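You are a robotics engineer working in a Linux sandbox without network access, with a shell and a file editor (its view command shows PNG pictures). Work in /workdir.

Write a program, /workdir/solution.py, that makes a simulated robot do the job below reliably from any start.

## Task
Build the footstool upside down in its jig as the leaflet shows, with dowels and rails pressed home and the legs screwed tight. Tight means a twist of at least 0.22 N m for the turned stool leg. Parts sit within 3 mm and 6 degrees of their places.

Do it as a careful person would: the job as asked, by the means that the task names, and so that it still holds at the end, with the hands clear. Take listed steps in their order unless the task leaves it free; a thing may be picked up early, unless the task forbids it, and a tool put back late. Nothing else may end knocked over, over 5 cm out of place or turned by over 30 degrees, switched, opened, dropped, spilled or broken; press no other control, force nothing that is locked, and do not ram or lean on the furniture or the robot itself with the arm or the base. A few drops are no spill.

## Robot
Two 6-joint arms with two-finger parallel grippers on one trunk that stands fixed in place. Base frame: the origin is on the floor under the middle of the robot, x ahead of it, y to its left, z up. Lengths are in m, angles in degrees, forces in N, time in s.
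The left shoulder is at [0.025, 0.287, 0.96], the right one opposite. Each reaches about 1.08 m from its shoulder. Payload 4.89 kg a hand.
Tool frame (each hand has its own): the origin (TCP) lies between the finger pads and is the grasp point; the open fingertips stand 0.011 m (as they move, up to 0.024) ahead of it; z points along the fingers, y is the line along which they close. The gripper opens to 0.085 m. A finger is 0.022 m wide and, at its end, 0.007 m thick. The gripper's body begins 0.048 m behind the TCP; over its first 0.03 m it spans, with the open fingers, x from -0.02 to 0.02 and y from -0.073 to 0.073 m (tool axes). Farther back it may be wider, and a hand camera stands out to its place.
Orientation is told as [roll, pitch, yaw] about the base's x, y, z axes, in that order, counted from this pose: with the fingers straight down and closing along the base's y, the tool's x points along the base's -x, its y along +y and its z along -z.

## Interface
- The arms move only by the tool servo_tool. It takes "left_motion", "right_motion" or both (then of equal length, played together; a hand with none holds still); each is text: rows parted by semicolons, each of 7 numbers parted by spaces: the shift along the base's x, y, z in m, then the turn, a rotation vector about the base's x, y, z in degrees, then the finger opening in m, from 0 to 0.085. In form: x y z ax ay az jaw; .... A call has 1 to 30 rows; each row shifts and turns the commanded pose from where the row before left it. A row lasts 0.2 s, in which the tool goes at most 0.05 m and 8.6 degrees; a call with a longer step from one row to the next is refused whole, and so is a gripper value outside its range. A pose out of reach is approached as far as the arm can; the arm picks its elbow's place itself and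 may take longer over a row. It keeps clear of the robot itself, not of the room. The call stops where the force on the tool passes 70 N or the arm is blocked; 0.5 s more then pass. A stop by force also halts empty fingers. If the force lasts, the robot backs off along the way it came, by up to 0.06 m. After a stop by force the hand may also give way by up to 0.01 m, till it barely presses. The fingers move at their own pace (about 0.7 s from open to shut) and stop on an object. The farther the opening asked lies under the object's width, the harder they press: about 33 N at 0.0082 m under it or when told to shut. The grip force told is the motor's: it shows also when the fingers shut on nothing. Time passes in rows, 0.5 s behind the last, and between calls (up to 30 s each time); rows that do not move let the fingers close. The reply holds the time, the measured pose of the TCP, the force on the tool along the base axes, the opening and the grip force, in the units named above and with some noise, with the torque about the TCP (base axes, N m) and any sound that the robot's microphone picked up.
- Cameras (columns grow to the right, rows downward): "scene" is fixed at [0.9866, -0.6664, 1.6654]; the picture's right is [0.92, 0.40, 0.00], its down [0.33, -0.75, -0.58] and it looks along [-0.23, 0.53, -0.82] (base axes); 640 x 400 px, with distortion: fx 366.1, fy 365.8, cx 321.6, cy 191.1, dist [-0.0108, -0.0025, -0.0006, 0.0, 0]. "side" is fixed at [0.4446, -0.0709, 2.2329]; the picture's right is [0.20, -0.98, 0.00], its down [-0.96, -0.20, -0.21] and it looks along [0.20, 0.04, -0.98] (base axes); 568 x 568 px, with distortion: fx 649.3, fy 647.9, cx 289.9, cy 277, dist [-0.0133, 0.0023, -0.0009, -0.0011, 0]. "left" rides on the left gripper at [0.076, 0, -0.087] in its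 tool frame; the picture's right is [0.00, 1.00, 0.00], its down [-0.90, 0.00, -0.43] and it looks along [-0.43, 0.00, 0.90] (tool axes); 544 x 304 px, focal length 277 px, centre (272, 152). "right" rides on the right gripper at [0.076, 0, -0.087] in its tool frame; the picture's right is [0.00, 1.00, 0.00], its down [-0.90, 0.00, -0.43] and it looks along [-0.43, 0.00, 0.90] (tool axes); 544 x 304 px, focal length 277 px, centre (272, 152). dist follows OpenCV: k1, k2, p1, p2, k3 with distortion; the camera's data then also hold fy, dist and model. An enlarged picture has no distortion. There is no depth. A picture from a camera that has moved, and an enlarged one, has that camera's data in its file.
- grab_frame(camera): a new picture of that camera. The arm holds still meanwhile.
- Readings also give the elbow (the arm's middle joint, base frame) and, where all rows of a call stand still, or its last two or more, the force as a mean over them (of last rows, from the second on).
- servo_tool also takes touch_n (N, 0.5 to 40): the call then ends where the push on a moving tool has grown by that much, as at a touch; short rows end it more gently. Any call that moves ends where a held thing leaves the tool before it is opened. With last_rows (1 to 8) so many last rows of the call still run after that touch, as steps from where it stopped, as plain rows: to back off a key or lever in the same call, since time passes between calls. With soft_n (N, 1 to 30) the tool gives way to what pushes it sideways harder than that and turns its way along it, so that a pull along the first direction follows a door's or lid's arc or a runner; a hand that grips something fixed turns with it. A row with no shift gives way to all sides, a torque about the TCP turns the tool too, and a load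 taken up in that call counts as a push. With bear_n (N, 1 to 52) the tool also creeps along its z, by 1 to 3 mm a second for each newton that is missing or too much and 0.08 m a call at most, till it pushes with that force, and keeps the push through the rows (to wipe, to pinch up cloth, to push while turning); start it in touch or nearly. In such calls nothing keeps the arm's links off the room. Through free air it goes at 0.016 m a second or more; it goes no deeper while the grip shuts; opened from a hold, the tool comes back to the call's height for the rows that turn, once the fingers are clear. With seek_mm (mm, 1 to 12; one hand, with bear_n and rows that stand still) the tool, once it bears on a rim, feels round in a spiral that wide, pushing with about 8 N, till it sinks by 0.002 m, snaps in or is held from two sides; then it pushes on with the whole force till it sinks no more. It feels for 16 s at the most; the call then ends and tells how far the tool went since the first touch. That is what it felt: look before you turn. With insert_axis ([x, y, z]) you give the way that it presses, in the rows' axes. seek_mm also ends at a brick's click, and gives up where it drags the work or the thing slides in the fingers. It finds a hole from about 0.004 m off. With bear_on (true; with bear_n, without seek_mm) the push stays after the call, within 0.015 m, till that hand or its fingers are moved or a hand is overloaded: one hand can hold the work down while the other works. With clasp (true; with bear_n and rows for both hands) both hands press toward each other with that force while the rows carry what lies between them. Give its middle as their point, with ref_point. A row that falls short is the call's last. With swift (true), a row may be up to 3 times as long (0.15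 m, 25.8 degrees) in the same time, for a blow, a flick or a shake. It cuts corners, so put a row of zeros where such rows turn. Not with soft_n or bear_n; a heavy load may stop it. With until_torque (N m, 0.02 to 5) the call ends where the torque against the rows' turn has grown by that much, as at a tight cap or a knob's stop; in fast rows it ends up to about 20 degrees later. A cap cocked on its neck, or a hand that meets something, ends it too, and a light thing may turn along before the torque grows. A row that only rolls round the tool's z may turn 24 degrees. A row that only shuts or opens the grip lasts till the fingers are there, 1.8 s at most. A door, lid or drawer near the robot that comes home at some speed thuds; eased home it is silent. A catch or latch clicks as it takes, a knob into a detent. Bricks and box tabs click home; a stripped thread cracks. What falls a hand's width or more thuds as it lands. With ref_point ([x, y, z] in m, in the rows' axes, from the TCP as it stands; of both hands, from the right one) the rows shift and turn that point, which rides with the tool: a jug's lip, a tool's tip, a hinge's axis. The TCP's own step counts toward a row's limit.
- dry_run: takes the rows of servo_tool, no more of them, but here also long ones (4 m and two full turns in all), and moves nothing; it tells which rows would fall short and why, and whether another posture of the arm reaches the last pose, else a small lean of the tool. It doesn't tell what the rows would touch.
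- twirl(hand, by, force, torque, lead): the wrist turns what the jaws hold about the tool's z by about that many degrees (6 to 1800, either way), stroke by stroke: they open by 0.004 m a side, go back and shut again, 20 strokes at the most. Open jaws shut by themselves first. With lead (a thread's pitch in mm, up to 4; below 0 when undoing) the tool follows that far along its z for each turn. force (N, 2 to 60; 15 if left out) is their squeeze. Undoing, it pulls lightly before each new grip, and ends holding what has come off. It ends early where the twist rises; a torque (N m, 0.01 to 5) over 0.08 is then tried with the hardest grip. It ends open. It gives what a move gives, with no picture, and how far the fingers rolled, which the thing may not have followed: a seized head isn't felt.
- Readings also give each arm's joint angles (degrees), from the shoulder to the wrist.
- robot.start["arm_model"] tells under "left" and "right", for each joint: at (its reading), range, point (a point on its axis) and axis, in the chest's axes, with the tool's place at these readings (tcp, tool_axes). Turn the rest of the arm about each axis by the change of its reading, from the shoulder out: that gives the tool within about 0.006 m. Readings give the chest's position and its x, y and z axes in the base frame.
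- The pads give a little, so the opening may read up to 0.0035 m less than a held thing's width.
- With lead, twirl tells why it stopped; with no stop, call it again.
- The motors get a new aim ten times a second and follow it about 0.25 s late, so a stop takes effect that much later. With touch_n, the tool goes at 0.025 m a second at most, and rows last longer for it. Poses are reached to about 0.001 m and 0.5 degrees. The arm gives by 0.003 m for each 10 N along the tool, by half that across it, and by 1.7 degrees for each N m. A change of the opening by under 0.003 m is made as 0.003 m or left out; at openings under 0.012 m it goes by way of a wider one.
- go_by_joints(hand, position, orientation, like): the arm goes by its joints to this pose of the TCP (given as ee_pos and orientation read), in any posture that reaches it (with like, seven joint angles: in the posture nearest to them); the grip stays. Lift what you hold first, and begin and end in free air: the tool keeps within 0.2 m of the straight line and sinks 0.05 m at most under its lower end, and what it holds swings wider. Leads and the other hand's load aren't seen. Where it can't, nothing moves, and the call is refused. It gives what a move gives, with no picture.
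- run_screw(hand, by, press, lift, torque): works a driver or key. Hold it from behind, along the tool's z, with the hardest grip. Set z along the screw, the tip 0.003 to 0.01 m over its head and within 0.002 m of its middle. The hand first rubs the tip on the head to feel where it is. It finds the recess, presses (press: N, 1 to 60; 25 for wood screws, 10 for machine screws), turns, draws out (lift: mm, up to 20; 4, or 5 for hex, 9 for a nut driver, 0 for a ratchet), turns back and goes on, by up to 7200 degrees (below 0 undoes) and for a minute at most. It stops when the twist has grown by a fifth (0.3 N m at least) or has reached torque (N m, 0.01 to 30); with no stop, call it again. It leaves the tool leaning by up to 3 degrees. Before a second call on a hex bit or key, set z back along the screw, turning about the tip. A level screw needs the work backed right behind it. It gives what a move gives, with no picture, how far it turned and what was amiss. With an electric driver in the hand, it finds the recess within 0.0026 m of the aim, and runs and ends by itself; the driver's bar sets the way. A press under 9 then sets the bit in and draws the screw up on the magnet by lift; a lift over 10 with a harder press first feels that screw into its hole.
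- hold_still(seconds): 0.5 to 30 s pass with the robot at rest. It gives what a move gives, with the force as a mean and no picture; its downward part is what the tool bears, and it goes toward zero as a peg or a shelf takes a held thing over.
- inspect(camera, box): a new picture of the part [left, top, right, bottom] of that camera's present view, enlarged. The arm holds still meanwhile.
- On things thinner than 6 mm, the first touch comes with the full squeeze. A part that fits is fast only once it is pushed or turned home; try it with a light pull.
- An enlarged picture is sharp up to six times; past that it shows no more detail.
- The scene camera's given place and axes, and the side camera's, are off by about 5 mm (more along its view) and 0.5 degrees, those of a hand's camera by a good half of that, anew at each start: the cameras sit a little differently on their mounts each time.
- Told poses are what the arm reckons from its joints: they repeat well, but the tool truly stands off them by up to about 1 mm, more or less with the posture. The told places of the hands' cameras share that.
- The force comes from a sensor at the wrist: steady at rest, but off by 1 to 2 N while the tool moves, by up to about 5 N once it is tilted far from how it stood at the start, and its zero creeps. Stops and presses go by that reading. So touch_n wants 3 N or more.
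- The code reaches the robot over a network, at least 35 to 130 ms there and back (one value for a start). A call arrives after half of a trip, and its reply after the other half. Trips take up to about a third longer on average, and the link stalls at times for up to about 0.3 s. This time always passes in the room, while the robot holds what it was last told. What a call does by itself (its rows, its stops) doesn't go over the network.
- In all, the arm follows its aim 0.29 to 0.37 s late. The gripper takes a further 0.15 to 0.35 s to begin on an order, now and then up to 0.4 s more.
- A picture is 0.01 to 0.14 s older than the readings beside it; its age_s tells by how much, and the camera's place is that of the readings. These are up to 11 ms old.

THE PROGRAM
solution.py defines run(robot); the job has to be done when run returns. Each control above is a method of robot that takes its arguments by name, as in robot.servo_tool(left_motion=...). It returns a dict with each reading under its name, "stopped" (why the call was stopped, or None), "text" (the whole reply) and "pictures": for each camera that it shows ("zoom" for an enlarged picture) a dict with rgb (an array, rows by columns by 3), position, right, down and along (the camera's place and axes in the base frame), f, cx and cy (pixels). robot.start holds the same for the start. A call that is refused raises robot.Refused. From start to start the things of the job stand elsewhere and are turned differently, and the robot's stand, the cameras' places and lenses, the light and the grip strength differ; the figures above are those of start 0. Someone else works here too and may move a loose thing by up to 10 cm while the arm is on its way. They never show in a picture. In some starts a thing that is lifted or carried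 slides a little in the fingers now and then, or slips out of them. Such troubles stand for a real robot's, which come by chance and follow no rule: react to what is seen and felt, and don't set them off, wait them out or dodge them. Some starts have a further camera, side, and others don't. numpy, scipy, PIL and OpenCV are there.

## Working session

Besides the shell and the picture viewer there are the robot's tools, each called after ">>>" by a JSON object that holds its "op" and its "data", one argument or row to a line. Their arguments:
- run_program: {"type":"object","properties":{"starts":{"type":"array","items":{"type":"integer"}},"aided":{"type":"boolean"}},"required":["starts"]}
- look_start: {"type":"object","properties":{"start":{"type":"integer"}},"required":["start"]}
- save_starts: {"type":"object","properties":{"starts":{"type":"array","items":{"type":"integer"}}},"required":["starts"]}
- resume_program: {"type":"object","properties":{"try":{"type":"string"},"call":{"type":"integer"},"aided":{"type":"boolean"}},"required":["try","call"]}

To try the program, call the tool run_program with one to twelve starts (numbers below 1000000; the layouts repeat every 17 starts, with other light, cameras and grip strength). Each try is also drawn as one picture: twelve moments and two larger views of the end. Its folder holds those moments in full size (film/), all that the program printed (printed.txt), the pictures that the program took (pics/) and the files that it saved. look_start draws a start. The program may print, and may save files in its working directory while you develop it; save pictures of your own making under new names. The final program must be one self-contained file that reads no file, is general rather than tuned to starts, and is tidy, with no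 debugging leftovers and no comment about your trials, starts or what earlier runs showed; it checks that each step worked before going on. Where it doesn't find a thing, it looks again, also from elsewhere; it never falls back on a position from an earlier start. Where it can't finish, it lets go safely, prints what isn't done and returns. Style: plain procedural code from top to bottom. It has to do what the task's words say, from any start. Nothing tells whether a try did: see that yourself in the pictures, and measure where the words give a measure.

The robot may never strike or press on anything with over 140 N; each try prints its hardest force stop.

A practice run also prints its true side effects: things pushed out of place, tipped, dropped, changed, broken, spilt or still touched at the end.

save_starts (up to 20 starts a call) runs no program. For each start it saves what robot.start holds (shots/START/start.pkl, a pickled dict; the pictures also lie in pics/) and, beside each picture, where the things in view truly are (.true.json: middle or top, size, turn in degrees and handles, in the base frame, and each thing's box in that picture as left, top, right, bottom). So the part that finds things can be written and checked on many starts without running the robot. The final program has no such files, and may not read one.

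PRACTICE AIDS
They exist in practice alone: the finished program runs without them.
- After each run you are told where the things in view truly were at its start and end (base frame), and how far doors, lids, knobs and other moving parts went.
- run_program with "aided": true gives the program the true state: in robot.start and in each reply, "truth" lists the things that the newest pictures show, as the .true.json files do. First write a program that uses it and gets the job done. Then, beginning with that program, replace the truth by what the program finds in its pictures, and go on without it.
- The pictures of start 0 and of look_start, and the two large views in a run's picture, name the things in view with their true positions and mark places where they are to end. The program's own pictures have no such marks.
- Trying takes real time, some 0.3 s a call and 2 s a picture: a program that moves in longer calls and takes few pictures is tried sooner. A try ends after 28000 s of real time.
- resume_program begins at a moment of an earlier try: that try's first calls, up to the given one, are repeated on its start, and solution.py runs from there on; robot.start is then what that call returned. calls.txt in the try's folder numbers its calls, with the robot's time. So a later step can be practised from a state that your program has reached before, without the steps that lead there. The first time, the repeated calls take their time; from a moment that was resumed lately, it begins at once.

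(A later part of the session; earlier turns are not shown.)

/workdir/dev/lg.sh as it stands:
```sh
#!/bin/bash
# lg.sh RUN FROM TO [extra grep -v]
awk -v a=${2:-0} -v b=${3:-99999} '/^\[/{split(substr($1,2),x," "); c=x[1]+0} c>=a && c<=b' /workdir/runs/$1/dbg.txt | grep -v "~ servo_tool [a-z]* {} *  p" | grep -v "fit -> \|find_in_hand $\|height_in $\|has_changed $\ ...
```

```bash
cd /workdir; grep -n "TEST DROP\|TROUBLE\|STUCK" runs/018_start6/dbg.txt | cut -c1-150 | head -30; W=200 dev/lg.sh 018_start6 60 720 'height_in\|touch_n\|post_watcher\|stool_views\|find_in_hand\|take_stock\|press \|set_in dowel\|set_in ->\|is_home\|pick ->\|clear_hands\|^   block\|^   short\|^   long\|^   leg\|^   $\|=== STEP' | head -90
```

```text
200:[138 t=305 cpu=23] set_in TROUBLE a dowel slipped out of the fingers
271:[197 t=467 cpu=68]   TEST DROP dowel (889.4,79.1,799.5)
272:[197 t=467 cpu=68] set_in TROUBLE test: dowel let fall
306:[214 t=515 cpu=76] pick TROUBLE the fingers did not close on the dowel
527:[380 t=908 cpu=169]   TEST DROP dowel (830.6,20.2,798.2)
528:[380 t=908 cpu=169] set_in TROUBLE test: dowel let fall
783:[579 t=1491 cpu=367] pick TROUBLE the dowel is not where it was
789:[581 t=1498 cpu=367]   park TROUBLE the right arm did not get through: None
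790:[581 t=1498 cpu=367] look_again TROUBLE the right arm did not get through: None
807:[592 t=1530 cpu=371] pick TROUBLE the right arm did not get through: None
827:[606 t=1576 cpu=375] pick TROUBLE the dowel is not where it was
833:[608 t=1583 cpu=376]   park TROUBLE the right arm did not get through: None
834:[608 t=1583 cpu=376] look_again TROUBLE the right arm did not get through: None
1291:[912 t=2473 cpu=653] TEST STUCK dowel 1
1366:[960 t=2590 cpu=656]   TEST DROP long rail (797.4,380.3,842.5)
1367:[960 t=2590 cpu=656] set_in TROUBLE test: long rail let fall
1467:[1024 t=2743 cpu=677]   TEST DROP short rail (864.5,318.7,844.5)
1468:[1024 t=2743 cpu=677] set_in TROUBLE test: short rail let fall
1752:[1176 t=3059 cpu=690]   TEST DROP block (791.2,-395.9,986.5)
1753:[1176 t=3059 cpu=690] set_in TROUBLE test: block let fall
1905:[1267 t=3366 cpu=805]     TEST DROP block (684.8,-357.7,958.6)
1906:[1267 t=3366 cpu=805]   put_down TROUBLE test: block let fall
1907:[1267 t=3366 cpu=805] stand_aside TROUBLE test: block let fall
1931:[1282 t=3427 cpu=859]   pick TROUBLE a block slipped out of the fingers
1932:[1282 t=3427 cpu=859] stand_aside TROUBLE a block slipped out of the fingers
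2050:[1344 t=3718 cpu=1073] TEST STUCK block 1
2148:[1412 t=3936 cpu=1076]   TEST DROP leg (859.4,49.6,901.7)
2149:[1412 t=3936 cpu=1076] set_in TROUBLE test: leg let fall
[90 t=203] pick left dowel(807.0,-45.1,755.8) z[ 0. -0.  1.] truth(807.0,-45.0,755.0) tilt 0 yaw 29.0 grip(cost 0.0 tilt 0 p(-0.0,0.0,26.3) lean 0) cost 1.2 goal (829.1,279.8,761.0)
[129 t=275] pick left dowel(945.8,168.9,755.8) z[-0.  0.  1.] truth(946.0,169.0,755.0) tilt 0 yaw 60.0 grip(cost 0.7 tilt 15 p(-6.3,-0.0,25.5) lean 0) cost 2.6 goal (749.1,280.1,760.8)
[138 t=305]   ~ left {} STOP:row 16: the held thing left the tool; the commanded pose is now the measured one  p (745.7,285.7,823.8) F (-0.7,-0.2,0.3) M [ 0.04 -0.11  0.01] w (0.0)
[138 t=305] set_in TROUBLE a dowel slipped out of the fingers
[138 t=305] look_again (749.0,280.2,798.5)
[187 t=413] look_again -> missing []
   dowel(737.3,262.4,763.8) z[0.539 0.843 0.   ] truth(736.0,263.0,763.0) tilt 90 yaw 149.0
[187 t=413] pick right dowel(887.7,-366.5,755.8) z[0. 0. 1.] truth(887.0,-366.0,755.0) tilt 0 yaw -102.0 grip(cost 0.7 tilt 15 p(-6.3,-0.0,25.5) lean 0) cost 3.1 goal (890.2,79.7,761.4)
[197 t=467]   TEST DROP dowel (889.4,79.1,799.5)
[197 t=467] set_in TROUBLE test: dowel let fall
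[197 t=467] look_again (889.4,79.1,799.5)
[208 t=493] look_again -> missing []
   dowel(945.6,-9.1,755.8) z[-0.  0.  1.] truth(946.0,-9.0,755.0) tilt 0 yaw -2.0
   dowel(983.5,234.4,806.7) z[-0.006  0.858  0.514] truth(890.0,220.0,761.0) tilt 1 yaw 180.0
[208 t=493] pick left dowel(983.5,234.4,806.7) z[-0.006  0.858  0.514] truth(890.0,220.0,761.0) tilt 1 yaw 180.0 grip(cost 1.0 tilt 15 p(-6.3,0.0,25.5) lean 0) cost 3.0 goal (890.0,79.6,761.5)
[214 t=515] pick TROUBLE the fingers did not close on the dowel
[215 t=518] look_again (974.2,258.5,822.4)
[303 t=723] look_again -> missing []
[303 t=723] pick left dowel(945.7,-9.0,755.8) z[ 0. -0.  1.] truth(946.0,-9.0,755.0) tilt 0 yaw -2.0 grip(cost 1.7 tilt 30 p(-9.1,-0.0,26.0) lean 0) cost 3.3 goal (890.2,79.6,761.5)
[341 t=818] pick right dowel(900.1,-319.2,755.8) z[0. 0. 1.] truth(900.0,-319.0,755.0) tilt 0 yaw -69.0 grip(cost 0.0 tilt 0 p(-0.0,0.0,26.3) lean 0) cost 2.2 goal (689.2,219.1,761.2)
[372 t=887] pick right dowel(864.0,-184.3,755.8) z[ 0. -0.  1.] truth(864.0,-184.0,755.0) tilt 0 yaw -39.0 grip(cost 0.6 tilt 0 p(-4.5,0.0,26.3) lean 0) cost 2.1 goal (830.8,19.9,761.2)
[380 t=908]   TEST DROP dowel (830.6,20.2,798.2)
[380 t=908] set_in TROUBLE test: dowel let fall
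[380 t=908] look_again (830.6,20.2,798.2)
[472 t=1157] look_again -> missing [('dowel', 3)]
[472 t=1157] pick left dowel(678.4,-295.2,755.8) z[ 0. -0.  1.] truth(678.0,-295.0,755.0) tilt 0 yaw 144.0 grip(cost 1.2 tilt 15 p(-8.3,0.0,25.5) lean 0) cost 3.8 goal (750.0,279.5,761.7)
[511 t=1261] look_again (789.9,150.0,758.8)
[564 t=1413] look_again -> missing []
   dowel(843.5,83.4,763.8) z[ 0.888  0.459 -0.   ] truth(842.0,85.0,763.0) tilt 90 yaw -63.0
   dowel(736.9,262.0,761.5) z[ 0.591  0.787 -0.177] truth(736.0,263.0,763.0) tilt 90 yaw 149.0
[564 t=1413] plan_regrip 
[564 t=1413] pick left dowel(843.5,83.4,763.8) z[ 0.888  0.459 -0.   ] truth(842.0,85.0,763.0) tilt 90 yaw -63.0 grip(cost 6.0 tilt 90 p(-0.0,-21.5,0.0) lean 0) cost 11.2 goal (650.0,320.0,745.8)
[570 t=1458] put_down (650.0,320.0,745.8)
[575 t=1472] pick right dowel(650.0,320.0,745.8) z[-1. -0. -0.] truth(650.0,323.0,745.0) tilt 90 yaw -93.0 grip(cost 3.1 tilt 15 p(-14.3,-0.0,25.5) lean 0) cost 8.1 goal (829.9,19.8,761.6)
[579 t=1491] pick TROUBLE the dowel is not where it was
[579 t=1491] look_again (650.0,320.0,745.8)
[581 t=1498] look_again TROUBLE the right arm did not get through: None
[581 t=1498] look_again (384.1,-285.9,770.3)
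[589 t=1512] look_again -> missing []
[589 t=1512] pick right dowel(649.8,320.0,745.8) z[-1.     0.011  0.   ] truth(650.0,323.0,745.0) tilt 90 yaw -93.0 grip(cost 3.4 tilt 15 p(-14.3,0.0,25.5) lean 0) cost 10.0 goal (830.2,19.5,760.2)
[592 t=1530] pick TROUBLE the right arm did not get through: None
[592 t=1530] look_again (456.8,194.0,885.3)
[602 t=1554] look_again -> missing []
[602 t=1554] pick right dowel(650.5,322.7,745.8) z[-0.999  0.051 -0.   ] truth(650.0,323.0,745.0) tilt 90 yaw -93.0 grip(cost 3.9 tilt 15 p(-14.3,-0.0,28.5) lean 0) cost 12.2 goal (829.7,19.5,761.7)
[606 t=1576] pick TROUBLE the dowel is not where it was
[606 t=1576] look_again (650.5,322.7,745.8)
[608 t=1583] look_again TROUBLE the right arm did not get through: None
[608 t=1583] look_again (301.5,-150.7,832.0)
[616 t=1597] look_again -> missing []
[616 t=1597] pick right dowel(650.5,322.7,745.8) z[-0.999  0.051 -0.   ] truth(650.0,323.0,745.0) tilt 90 yaw -93.0 grip(cost 4.2 tilt 15 p(-14.3,0.0,28.5) lean 0) cost 14.0 goal (830.9,20.9,760.6)
[646 t=1662] stand_aside ['dowel', 'dowel']
[646 t=1662] stand_aside -> False
[646 t=1662] stand_aside []
[646 t=1662] stand_aside -> False
[646 t=1662] stand_aside []
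[646 t=1662] stand_aside -> False
[646 t=1662] drag left (735.6,261.6,791.5) z[ 0.  0. -1.] slide (19.5,1.2,0.0)
[652 t=1686]   look_again (735.6,261.6,791.5)
[662 t=1707]   look_again -> missing []
   dowel(744.0,259.6,763.7) z[0.553 0.833 0.   ] truth(743.0,260.0,763.0) tilt 90 yaw -32.0
[662 t=1707] stand_aside ['dowel', 'dowel']
[662 t=1707] stand_aside -> False
[662 t=1707] stand_aside []
[662 t=1707] stand_aside -> False
[662 t=1707] stand_aside []
[662 t=1707] stand_aside -> False
[662 t=1707] drag left (744.4,260.2,792.8) z[ 0. -0. -1.] slide (-3.3,-15.4,0.0)
[667 t=1735]   look_again (744.4,260.2,792.8)
[675 t=1749]   look_again -> missing []
   dowel(743.2,257.2,763.7) z[0.547 0.837 0.   ] truth(742.0,258.0,763.0) tilt 90 yaw -32.0
[675 t=1749] stand_aside ['dowel', 'dowel']
[675 t=1749] stand_aside -> False
[675 t=1749] stand_aside []
[675 t=1749] stand_aside -> False
[675 t=1749] stand_aside []
[675 t=1749] stand_aside -> False
[675 t=1749] drag left (743.6,257.8,792.8) z[ 0. -0. -1.] slide (-3.4,-15.4,0.0)
[680 t=1768]   look_again (743.6,257.8,792.8)
[688 t=1782]   look_again -> missing []
   dowel(742.4,254.8,763.7) z[0.556 0.832 0.   ] truth(742.0,255.0,763.0) tilt 90 yaw -33.0
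[688 t=1782] stand_aside ['dowel', 'dowel']
[688 t=1782] stand_aside -> False
[688 t=1782] stand_aside []
[688 t=1782] stand_aside -> False
[688 t=1782] stand_aside []
[688 t=1782] stand_aside -> False
[688 t=1782] drag left (745.3,259.2,792.8) z[ 0. -0. -1.] slide (-3.3,-15.5,0.0)
[693 t=1802]   look_again (745.3,259.2,792.8)
[701 t=1816]   look_again -> missing []
   dowel(742.3,253.8,763.7) z[0.534 0.846 0.   ] truth(741.0,254.0,763.0) tilt 90 yaw -33.0
```

```bash
cd /workdir; ls; wc -l src/*.py; cat src/10_geometry.py src/20_robot.py
```

```text
data
dev
pics
runs
shots
solution.py
src
start0
v
  242 src/10_geometry.py
  327 src/20_robot.py
   98 src/30_views.py
  148 src/40_fitting.py
  228 src/50_finding.py
  134 src/55_stock.py
  350 src/60_planning.py
  287 src/70_handling.py
  122 src/80_run.py
 1936 total
"""Builds the footstool upside down in its jig: dowels, rails, corner blocks, legs.

The hand cameras are calibrated on the seat and find every part by fitting its outline in many
pictures. Grips and paths are checked against that model of the bench. While one hand sets a part,
the other one's camera watches from the side. Lengths are in metres, angles in degrees, and poses
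are 4 x 4 matrices in the base frame.
"""
import functools
from types import SimpleNamespace

import cv2
import numpy as np
from scipy.spatial.transform import Rotation

HANDS = ("left", "right")
OTHER = {"left": "right", "right": "left"}
UP = np.array([0.0, 0.0, 1.0])
OPEN = 0.085
BENCH_HEIGHT = 0.74

# The kit, in the seat's frame: origin in the middle of its upturned face, y along its length.
SEAT_THICKNESS = 0.018
HOLES = [(a * x, b * y) for x, y in ((0.10, 0.07), (0.04, 0.13)) for a in (1, -1) for b in (1, -1)]
STUDS = [(a * 0.07, b * 0.10) for a in (1, -1) for b in (1, -1)]
STUD_HEIGHT = 0.043
DOWEL_HEIGHT = 0.0175
RAIL_HEIGHT = 0.034
BLOCK_HEIGHT = 0.031
LEG_LENGTH = 0.150
THREAD_PITCH = 0.00125
TIGHT = 0.22

job = SimpleNamespace()


class Trouble(Exception):
    """A step did not work. It is raised with what went wrong, and where on the bench."""


# ---------------------------------------------------------------- geometry

def pose(position=(0, 0, 0), turn=(0, 0, 0)):
    """The pose with this position and this rotation vector."""
    result = np.eye(4)
    result[:3, :3] = Rotation.from_rotvec(turn, degrees=True).as_matrix()
    result[:3, 3] = position
    return result


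def inverse(frame):
    return np.linalg.inv(frame)


def apply(frame, points):
    """Points carried by one pose, or by each of a stack of poses."""
    return np.asarray(points) @ np.swapaxes(frame[..., :3, :3], -1, -2) + (
        frame[..., None, :3, 3] if frame.ndim > 2 else frame[:3, 3])


def shifted(frame, by):
    result = frame.copy()
    result[..., :3, 3] += by
    return result


def backed(tools, by):
    """Tool poses drawn back along the fingers."""
    return tools @ pose((0, 0, -by))


def turned(frame, turn, about):
    return pose(about, turn) @ pose(-np.asarray(about)) @ frame


def turn_between(start, end):
    return Rotation.from_matrix(end[:3, :3] @ start[:3, :3].T).as_rotvec(degrees=True)


def length(vectors):
    return np.linalg.norm(vectors, axis=-1)


def unit(vectors):
    return vectors / np.maximum(length(vectors), 1e-12)[..., None]


def dot(a, b):
    return np.sum(a * b, axis=-1)


def circle(count):
    """Unit vectors spread evenly round the z axis."""
    angles = np.arange(count) * 2 * np.pi / count
    return np.stack([np.cos(angles), np.sin(angles), 0 * angles], axis=1)


def grid(*axes):
    return np.stack(np.meshgrid(*axes, indexing="ij"), axis=-1).reshape(-1, len(axes))


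# ---------------------------------------------------------------- shapes

# A shape's solid is bounded by planes with these normals. Its edges are rows of a point, the
# edge's direction and the normals of the two faces that meet there.
FACETS = np.vstack([circle(16), unit(circle(16) + UP), unit(circle(16) - UP), UP, -UP])


def line_edges(start, end, face, other_face, spacing):
    count = max(3, int(length(end - start) / spacing))
    return [[start + (end - start) * (k + 0.5) / count, unit(end - start), face, other_face]
            for k in range(count)]


def ring_edges(middle, radius, face, other_face, count=20):
    """A level ring; the faces' normals are given as (outward, upward)."""
    return [[middle + radius * out, np.cross(UP, out), unit(face[0] * out + face[1] * UP),
             unit(other_face[0] * out + other_face[1] * UP)] for out in circle(count)]


def bore_edges(middle, radius, chamfer, side=1):
    """The two rims of a chamfered hole in a face that looks up (side 1) or down (side -1)."""
    middle = np.array(middle, dtype=float)
    return (ring_edges(middle, radius + chamfer, (0, side), (0, side), 12)
            + ring_edges(middle - side * chamfer * UP, radius, (-1, side), (-1, side)))


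def make_shape(corners, edges, core, profile=()):
    """Core points lie a little inside the shape, all over it."""
    return SimpleNamespace(corners=corners, radius=length(corners).max(), edges=np.array(edges), core=core,
                           bounds=(corners @ FACETS.T).max(axis=0), profile=np.array(profile))


def prism(outline, low, high, spacing=0.006, marks=()):
    """An upright prism over a counter-clockwise outline, with further edges on its faces."""
    ring = np.array([[x, y, 0.0] for x, y in outline])
    following = np.roll(ring, -1, axis=0)
    sides = unit(np.cross(following - ring, UP))
    edges = []
    for a, b, side, before in zip(ring, following, sides, np.roll(sides, 1, axis=0)):
        edges += line_edges(a + high * UP, b + high * UP, UP, side, spacing)
        edges += line_edges(a + low * UP, b + low * UP, -UP, side, spacing)
        if side @ before < 0.8:
            edges += line_edges(a + low * UP, a + high * UP, side, before, 0.005)
    core = np.array([point - 0.002 * (face + other_face) for point, _, face, other_face in edges[::3]])
    return make_shape(np.vstack([ring + low * UP, ring + high * UP]), edges + list(marks), core)


def box(x, y, z, spacing=0.006, marks=()):
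    outline = [(x / 2, y / 2), (-x / 2, y / 2), (-x / 2, -y / 2), (x / 2, -y / 2)]
    return prism(outline, -z / 2, z / 2, spacing, marks)


def lathe(outline, spacing, marks=()):
    """A turned shape from (height, radius) pairs; its profile holds these and their normals."""
    heights, radii = np.array(outline).T
    along = np.arange(heights[0] + spacing / 2, heights[-1], spacing)
    slope = (np.interp(along + 0.0003, heights, radii) - np.interp(along - 0.0003, heights, radii)) / 0.0006
    normals = unit(np.stack([np.ones_like(slope), -slope], axis=1))
    edges = (ring_edges(heights[0] * UP, radii[0], (0, -1), normals[0])
             + ring_edges(heights[-1] * UP, radii[-1], (0, 1), normals[-1]) + list(marks))
    corners = np.vstack([radius * circle(16) + height * UP for height, radius in outline])
    profile = np.column_stack([along, np.interp(along, heights, radii), normals])
    core = np.vstack([(radius - 0.002) * circle(6) + height * UP for height, radius, _, _ in profile[1:-1:3]])
    return make_shape(corners, edges, core, profile)


def rail(size, holes):
    marks = [edge for x in (-holes, holes) for edge in bore_edges((x, 0, -RAIL_HEIGHT / 2), 0.0052, 0.001, -1)]
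    return box(size, 0.02, RAIL_HEIGHT, 0.008, marks)


def seat():
    outline = [np.sign(circle(4)[k] + circle(4)[(k + 1) % 4])[:2] * (0.108, 0.138) + 0.012 * out[:2]
               for k in range(4) for out in np.roll(circle(16), -4 * k, axis=0)[:5]]
    marks = [edge for x, y in HOLES for edge in bore_edges((x, y, 0), 0.0051, 0.0012)]
    return prism(outline, -SEAT_THICKNESS, 0, 0.008, marks)


SHAPES = {
    "seat": seat(),
    "stud": lathe([(-STUD_HEIGHT / 2, 0.004), (STUD_HEIGHT / 2, 0.004)], 0.003),
    "stop": box(0.019, 0.044, 0.011),
    "dowel holder": box(0.076, 0.150, 0.0236, 0.008, [
        edge for x, y in grid((-0.0185, 0.0185), np.arange(-1.5, 2) * 0.037)
        for edge in ring_edges(np.array([x, y, 0.0118]), 0.0055, (0, 1), (0, 1), 8)]),
    "leg holder": box(0.267, 0.060, 0.018, 0.008),
    "peg": lathe([(-0.005, 0.0033), (0.005, 0.0033)], 0.003),
    "leaflet": box(0.299, 0.422, 0.004, 0.012),
    "dowel": lathe([(-0.015, 0.004), (-0.0135, 0.005), (0.0135, 0.005), (0.015, 0.004)], 0.0015),
    "long rail": rail(0.280, 0.07),
    "short rail": rail(0.179, 0.04),
    "block": prism([(-0.0422, -0.0142), (0.0422, -0.0142), (0.0072, 0.0208), (-0.0072, 0.0208)],
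                   -BLOCK_HEIGHT / 2, BLOCK_HEIGHT / 2, 0.004,
                   [edge for side in (1, -1)
                    for edge in bore_edges((0, 0, side * BLOCK_HEIGHT / 2), 0.0048, 0.001, side)]),
    "leg": lathe([(height / 1000 - LEG_LENGTH / 2, radius / 1000) for height, radius in (
        (0, 15.5), (3, 16.8), (8, 17.2), (17, 17.2), (21, 16.2), (26, 14.0), (31, 15.1), (38, 16.9),
        (46, 17.3), (55, 17.4), (118, 14.0), (128, 13.3), (136, 14.5), (143, 14.7), (150, 12.5))], 0.003),
}
PARTS = {"dowel": 8, "long rail": 2, "short rail": 2, "block": 4, "leg": 4}


def new_thing(kind, frame):
    return SimpleNamespace(kind=kind, shape=SHAPES[kind], pose=frame, score=1.0, fittings=[], tried=[], shifts=0,
                           stances={})


def without(things, *left_out):
    return [thing for thing in things if not any(thing is other for other in left_out)]


def stool():
    """The seat with its studs and the parts that are on it so far."""
    return [job.seat, *job.seat.fittings[:len(STUDS)], *(place.part for place in job.places if place.part)]


def loose(*kinds):
    return [thing for thing in without(job.things, *stool()) if thing.kind in (kinds or PARTS)]


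def distance(thing, points):
    """How far points lie outside a thing; negative inside it."""
    return (apply(inverse(thing.pose), points) @ FACETS.T - thing.shape.bounds).max(axis=-1)


def hidden(points, eye, things):
    """Which points cannot be seen from the eye because one of the things is in the way."""
    result = np.zeros(len(points), dtype=bool)
    rays = points - eye
    for thing in things:
        to_middle = thing.pose[:3, 3] - eye
        share = np.clip(rays @ to_middle / dot(rays, rays), 0, 1)
        near = np.flatnonzero(length(share[:, None] * rays - to_middle) < thing.shape.radius)
        if len(near):
            room = thing.shape.bounds - 0.0003 - FACETS @ apply(inverse(thing.pose), eye)
            speed = rays[near] @ thing.pose[:3, :3] @ FACETS.T + 1e-12
< truncated lines 286-322 >
...           (at_hand - 0.03 * z, at_hand + 0.06 * z, 0.047, 3)]
    centres = np.stack([a + (b - a) * k for a, b, _, count in links for k in np.linspace(0, 1, count)], axis=-2)
    return tools, centres, np.concatenate([[radius] * count for _, _, radius, count in links])


def solve_arm(hand, tools):
    """Joint angles for a stack of tool poses, with the elbow up, and which of them can be reached."""
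    side, z = MIRROR[hand], tools[..., :3, 2]
    at_hand = tools[..., :3, 3] - TOOL * z - BASE[hand]
    swing = (np.arctan2(side * at_hand[..., 1], at_hand[..., 0])
             - np.arcsin(np.minimum(WRIST_OFFSET / length(at_hand[..., :2]), 1)))
    ahead = np.stack([np.cos(swing), side * np.sin(swing), 0 * swing], axis=-1)
    tilt = np.arccos(np.clip(side * dot(z, np.cross(UP, ahead)), -1, 1))
    lean = np.arctan2(-dot(z, ahead), -z[..., 2])
    out, high = dot(at_hand, ahead) - WRIST * np.cos(lean), at_hand[..., 2] + WRIST * np.sin(lean)
    elbow = np.arccos(np.clip((out ** 2 + high ** 2 - UPPER_ARM ** 2 - FOREARM ** 2)
                              / (2 * UPPER_ARM * FOREARM), -1, 1))
    shoulder = np.arctan2(out, high) - np.arctan2(FOREARM * np.sin(elbow), UPPER_ARM + FOREARM * np.cos(elbow))
    wrist_axis = np.cos(lean)[..., None] * ahead - np.sin(lean)[..., None] * UP
    x = tools[..., :3, 0]
    roll = np.arctan2(-side * dot(x, np.cross(z, wrist_axis)), -dot(x, wrist_axis))
    joints = np.stack([swing, shoulder, elbow, shoulder + elbow - lean, tilt, roll], axis=-1)
    return joints, np.all((joints > JOINT_RANGE[0]) & (joints < JOINT_RANGE[1]), axis=-1)


def fingertip(opening):
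    """How far the fingertips stand ahead of the TCP."""
    return np.sqrt(0.057 ** 2 - (opening / 2 - 0.0054) ** 2) - 0.0327


def packed(low, high, radius):
    """Balls (x, y, z, radius) that fill a box, and its corners as points."""
    axes = [np.linspace(a + radius, b - radius, int(np.ceil(max(b - a - 2 * radius, 0) / (1.5 * radius) - 0.01)) + 1)
            for a, b in zip(low, high)]
    return np.vstack([grid(*axes, [radius]), grid(*zip(low, high), [0])])


@functools.lru_cache(None)
def gripper_balls(opening):
    """The gripper as balls in its tool frame."""
    y, tip = opening / 2, fingertip(opening)
    elbow = np.array([0, 0.056 + 0.1 * opening, -0.064 - 0.27 * opening, 0.009])
    knuckle = np.array([0, y + 0.024, tip - 0.048, 0.009])
    finger = np.vstack([packed((-0.011, y, tip - 0.0375), (0.011, y + 0.007, tip), 0.0035),
                        packed((-0.0105, y + 0.003, tip - 0.04), (0.0105, y + 0.013, tip - 0.007), 0.005),
                        packed((-0.018, y + 0.002, tip - 0.056), (0.018, y + 0.018, tip - 0.039), 0.008),
                        np.linspace(knuckle, elbow, 5),
                        grid((-0.011, 0.011), [(y + 0.02) / 2], [(tip - 0.135) / 2], [0.009])])
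    return np.vstack([finger, finger * (1, -1, 1, 1),
                      [(0, 0, -0.066, 0.02), (0, 0.02, -0.072, 0.022), (0, -0.02, -0.072, 0.022)],
                      grid([0], (-0.025, 0.025), [-0.09], [0.021]), grid([0], [0], (-0.125, -0.15), [0.042]),
                      packed((-0.054, -0.018, -0.124), (-0.03, 0.018, -0.082), 0.012),
                      [(0.082, 0, -0.1, 0.021), (0.055, 0, -0.115, 0.01)]])


def robot_balls(hand):
    """One arm with its gripper, where it is now, as balls in the base frame."""
    _, centres, radii = arm_layout(hand, joints_now(hand))
    balls = gripper_balls(job.reading[hand + "_grip_width"])
    return np.vstack([centres, apply(tool_now(hand), balls[:, :3])]), np.concatenate([radii, balls[:, 3]])


def clearance(centres, radii, things, limit=0.03):
    """For each row of balls, the least gap between them and the things, up to the limit."""
    flat, sizes = centres.reshape(-1, 3), np.broadcast_to(radii, centres.shape[:-1]).ravel()
    gaps, lows, highs = np.full(len(flat), limit), flat.T - sizes - limit, flat.T + sizes + limit
    for thing in things:
        corners = apply(thing.pose, thing.shape.corners).T
        near = np.flatnonzero(lows[2] < corners[2].max())
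        for k in (1, 0):
            near = near[(lows[k, near] < corners[k].max()) & (highs[k, near] > corners[k].min())]
        if len(near):
            gaps[near] = np.minimum(gaps[near], distance(thing, flat[near]) - sizes[near])
    return gaps.reshape(centres.shape[:-1]).min(axis=-1)


def bench_clearance(centres, radii):
    """For each row of balls, the least gap between them and the bench top."""
    ahead_of_bench = job.bench_front - centres[..., 0]
    return (np.maximum(centres[..., 2] - job.bench_z, ahead_of_bench) - radii).min(axis=-1)


def arm_clearance(hand, joints, opening, things, load=None, other_arm=True):
    """For rows of joint angles, how clear the arm, its gripper and a load (points) are of everything."""
    tools, links, link_radii = arm_layout(hand, joints)
    points, sizes = gripper_balls(opening)[:, :3], gripper_balls(opening)[:, 3]
    coarse, sizes = sizes > 0.0075, sizes + 0.003 * (points[:, 2] < -0.02)
    if load is not None:
        points, sizes = np.vstack([points, load]), np.append(sizes, np.full(len(load), 0.002))
        coarse = np.append(coarse, np.arange(len(load)) % 4 == 0)
    in_hand = apply(tools, points)
    centres, radii = np.concatenate([links, in_hand], axis=1), np.append(link_radii + 0.008, sizes)
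    gaps = [clearance(centres, radii, things), bench_clearance(centres, radii),
            balls_apart(in_hand[:, coarse], sizes[coarse], links[:, :17], link_radii[:17])]
    if other_arm:
        theirs, their_sizes = robot_balls(OTHER[hand])
        coarse, their_coarse = np.append(link_radii > 0, coarse), their_sizes > 0.0075
        gaps.append(balls_apart(centres[:, coarse], radii[coarse],
                                theirs[None, their_coarse], their_sizes[their_coarse]) - 0.025)
    return np.min(gaps, axis=0)


def balls_apart(centres, radii, other_centres, other_radii):
    """For rows of two sets of balls, the least gap between the sets."""
    squares = (dot(centres, centres)[:, :, None] + dot(other_centres, other_centres)[:, None]
               - 2 * centres @ other_centres.transpose(0, 2, 1))
    return (np.sqrt(np.abs(squares)) - radii[:, None] - other_radii).min(axis=(1, 2))


# ---------------------------------------------------------------- moving

RISES = (0, 0.03, 0.06, 0.1, 0.15, 0.21, 0.28)


def tool_now(hand):
    frame = pose(job.reading[hand + "_ee_pos"])
    frame[:3, :3] = Rotation.from_euler("xyz", job.reading[hand + "_orientation"], degrees=True).as_matrix()
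    return frame @ FINGERS_DOWN


def joints_now(hand):
    return solve_arm(hand, tool_now(hand))[0]


def holds(hand):
    return job.hold is not None and job.hold.hand == hand


def send(hand, steps, **options):
    """Plays rows of shift and turn, and tells why they were stopped, if they were."""
    for first in range(0, len(steps), 30):
        rows = "; ".join(" ".join(f"{value:.6f}" for value in (*step, job.opening[hand]))
                         for step in steps[first:first + 30])
        job.reading = job.robot.servo_tool(**{hand + "_motion": rows}, **options)
        stopped, hold = job.reading["stopped"], job.hold
        job.snapped = job.snapped or "snap" in job.reading["text"]
        if hold:
            hold.part.pose = tool_now(hold.hand) @ inverse(hold.grip)
            if "left the tool" in (stopped or "") or job.reading[hold.hand + "_grip_width"] < hold.width - 0.006:
                job.hold, job.things = None, without(job.things, hold.part)
                raise Trouble(f"a {hold.part.kind} slipped out of the fingers", hold.part.pose[:3, 3])
        if stopped:
            return stopped
    return None


def still(rows):
    return [np.zeros(6)] * rows


def steps_through(tools, stride=0.035, swing=7.5):
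    """Rows that lead straight from each pose to the next."""
    steps = []
    for start, end in zip(tools, tools[1:]):
        step = np.concatenate([end[:3, 3] - start[:3, 3], turn_between(start, end)])
        count = int(max(length(step[:3]) / stride, length(step[3:]) / swing)) + 1
        steps += [step / count] * count
    return steps


def move(hand, tool, stride=0.02, **options):
    """Moves the tool straight to a pose."""
    return send(hand, steps_through([tool_now(hand), tool], stride) + still(1), **options)


def set_opening(hand, opening):
    job.opening[hand] = opening
    send(hand, still(3))


def between(hand, start, end, stride):
    """Joint angles evenly along a joint-space line, with the tool about a stride apart."""
    tools = arm_layout(hand, np.linspace(start, end, 9))[0]
    travel = length(np.diff(tools[:, :3, 3], axis=0)).max() / stride
    swing = max(length(turn_between(a, b)) for a, b in zip(tools, tools[1:])) / (stride * 220)
    return np.linspace(start, end, int(8 * max(travel, swing)) + 2)


def exits(hand, joints, least):
    """Ways out of a pose, as corners in joint space: straight up, or first back along the fingers or toward
    the shoulder. They rise by the least height or more, drawn in as far as the arm's reach needs."""
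    tool = arm_layout(hand, joints)[0]
    inward = unit((BASE[hand] - tool[:3, 3]) * (1, 1, 0))

    def corner(frame):
        options, reached = solve_arm(hand, np.array([shifted(frame, k * inward) for k in np.arange(0, 0.2, 0.01)]))
        return options[reached.argmax()] if reached.any() and np.any(frame != tool) else joints

    return [[joints, corner(first), corner(shifted(first, (least + rise) * UP))]
            for first in (tool, backed(tool, 0.07), shifted(tool, 0.12 * inward), shifted(tool, 0.24 * inward))
            for rise in RISES]


def find_path(hand, start, goal, opening, things, load=None, other_arm=True):
    """The corners of a clear path in joint space, or None. A load stays low and over the bench; an empty
    hand crosses above all the parts, as they may have been moved."""
    ends = arm_layout(hand, [start, goal])[0][:, :3, 3]
    end_gaps = arm_clearance(hand, [start, goal], opening, things, load, other_arm)
    crosses = load is None and length(ends[1, :2] - ends[0, :2]) > 0.12
    least = np.maximum(job.bench_z + LEG_LENGTH + 0.06 - ends[:, 2], 0) * crosses
    outs, ins = exits(hand, start, least[0]), exits(hand, goal, least[1])
    routes = [outs[a] + ins[b][::-1] for a, b in sorted(np.ndindex(len(RISES), len(RISES)), key=sum)]
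    detours = []
    for k, (a, b) in enumerate(job.chance.integers(len(outs), size=(120, 2)) // np.tile([[1], [4]], (60, 1))):
        middle = (outs[a][-1] + ins[b][-1]) / 2 + job.chance.normal(0, (0.15, 0.15, 0.3, 0.3, 0.2, 0.6))
        detours.append(outs[a] + [np.clip(middle, *JOINT_RANGE)] * (k % 2) + ins[b][::-1])
    routes += sorted(detours, key=lambda route: length(np.diff(route, axis=0)).sum())
    verdicts = {}

    def stretch_is_clear(a, b, margin):
        key = a.tobytes(), b.tobytes()
        if key not in verdicts:
            joints = between(hand, a, b, 0.012)
            tools = arm_layout(hand, joints)[0]
            allowed = (end_gaps - 0.002 + 0.1 * length(tools[:, None, :3, 3] - ends)).min(axis=1)
            verdicts[key] = arm_clearance(hand, joints, opening, things, load, other_arm), allowed, tools
        gaps, allowed, tools = verdicts[key]
        over_bench = load is None or tools[:, 0, 3].min() > min(job.bench_front + 0.06, ends[:, 0].min() - 0.03)
        return over_bench and np.all(gaps >= np.minimum(allowed, margin))

    for margin in (0.025, 0.01, 0.004):
        for route in routes:
            route = [corner for k, corner in enumerate(route) if k == 0 or np.any(corner != route[k - 1])]
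            stretches = sorted(zip(route, route[1:]), key=lambda ends: length(ends[1] - ends[0]))
            if all(stretch_is_clear(a, b, margin) for a, b in stretches):
                return route
    return None


def load_of(part, grip):
    """Points all over a part, in the frame of the tool that grips it."""
    return apply(inverse(grip), part.shape.core)


def go(hand, tool):
    """Takes the tool to a pose if there is a clear path, and tells whether there was."""
    goal, reached = solve_arm(hand, tool)
    things, load = job.things, None
    if holds(hand):
        things, load = without(things, job.hold.part), load_of(job.hold.part, job.hold.grip)
    elif job.reading[hand + "_grip_width"] > job.opening[hand] + 0.004:
        send(hand, still(2))
    opening = max(job.opening[hand], job.reading[hand + "_grip_width"])
    if not reached or arm_clearance(hand, [goal], opening, [], load)[0] < 0:
        return False
    route = find_path(hand, joints_now(hand), goal, opening, things, load)
    if route is None:
        return False
    steps = []
    for a, b in zip(route, route[1:]):
        steps += steps_through(arm_layout(hand, between(hand, a, b, 0.03))[0]) + still(1)
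    stopped = send(hand, steps)
    if stopped or length(tool_now(hand)[:3, 3] - tool[:3, 3]) > 0.01:
        raise Trouble(f"the {hand} arm did not get through: {stopped}", tool_now(hand)[:3, 3])
    return True


def park(hand):
    """Draws a hand back to its own side, short of the bench."""
    tool = pose((0.45, -0.5 * MIRROR[hand], job.bench_z + 0.3)) @ FINGERS_DOWN
    return length(tool_now(hand)[:3, 3] - tool[:3, 3]) < 0.02 or go(hand, tool)


def make_way(hand):
    """Parks the other arm; if this one hems it in, this one draws back first."""
    if park(OTHER[hand]):
        return True
    return (go(hand, shifted(tool_now(hand), 0.1 * UP)) if holds(hand) else park(hand)) and park(OTHER[hand])


def travel(hand, tool, room=0.0):
    """Takes the tool to a pose; the other arm makes way if it is in the path or leaves too little room."""
    if arm_clearance(hand, [solve_arm(hand, tool)[0]], job.opening[hand], [])[0] < room:
        make_way(hand)
    if not (go(hand, tool) or make_way(hand) and go(hand, tool)):
        raise Trouble(f"the {hand} arm has no clear way", tool[:3, 3])


def aim_camera(hand, eyes, target):
    """Takes the camera to the first of the places that it can reach, looking at the target."""
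    rolls = np.arange(-180, 180, 15)
    mounts = np.array([pose(turn=(0, 0, roll)) @ pose(turn=(-6, 0, 0)) @ inverse(CAMERA) for roll in rolls])
    for eye in eyes:
        along = unit(np.asarray(target) - eye)
        right = unit(np.cross((1, 0, 0.01) if along[2] < -0.75 else UP, along))
        camera = pose(eye)
        camera[:3, :3] = np.column_stack([right, np.cross(along, right), along])
        joints, reached = solve_arm(hand, camera @ mounts)
        if reached.any():
            reached[reached] = arm_clearance(hand, joints[reached], job.opening[hand], job.things) > 0.02
            cost = 0.3 * (length(joints - joints_now(hand)) + np.abs(np.sin(np.radians(rolls))))
            cost += np.abs(joints[:, 4] - np.pi / 2)
            if reached.any() and go(hand, camera @ mounts[np.where(reached, cost, np.inf).argmin()]):
                return True
    return False
```

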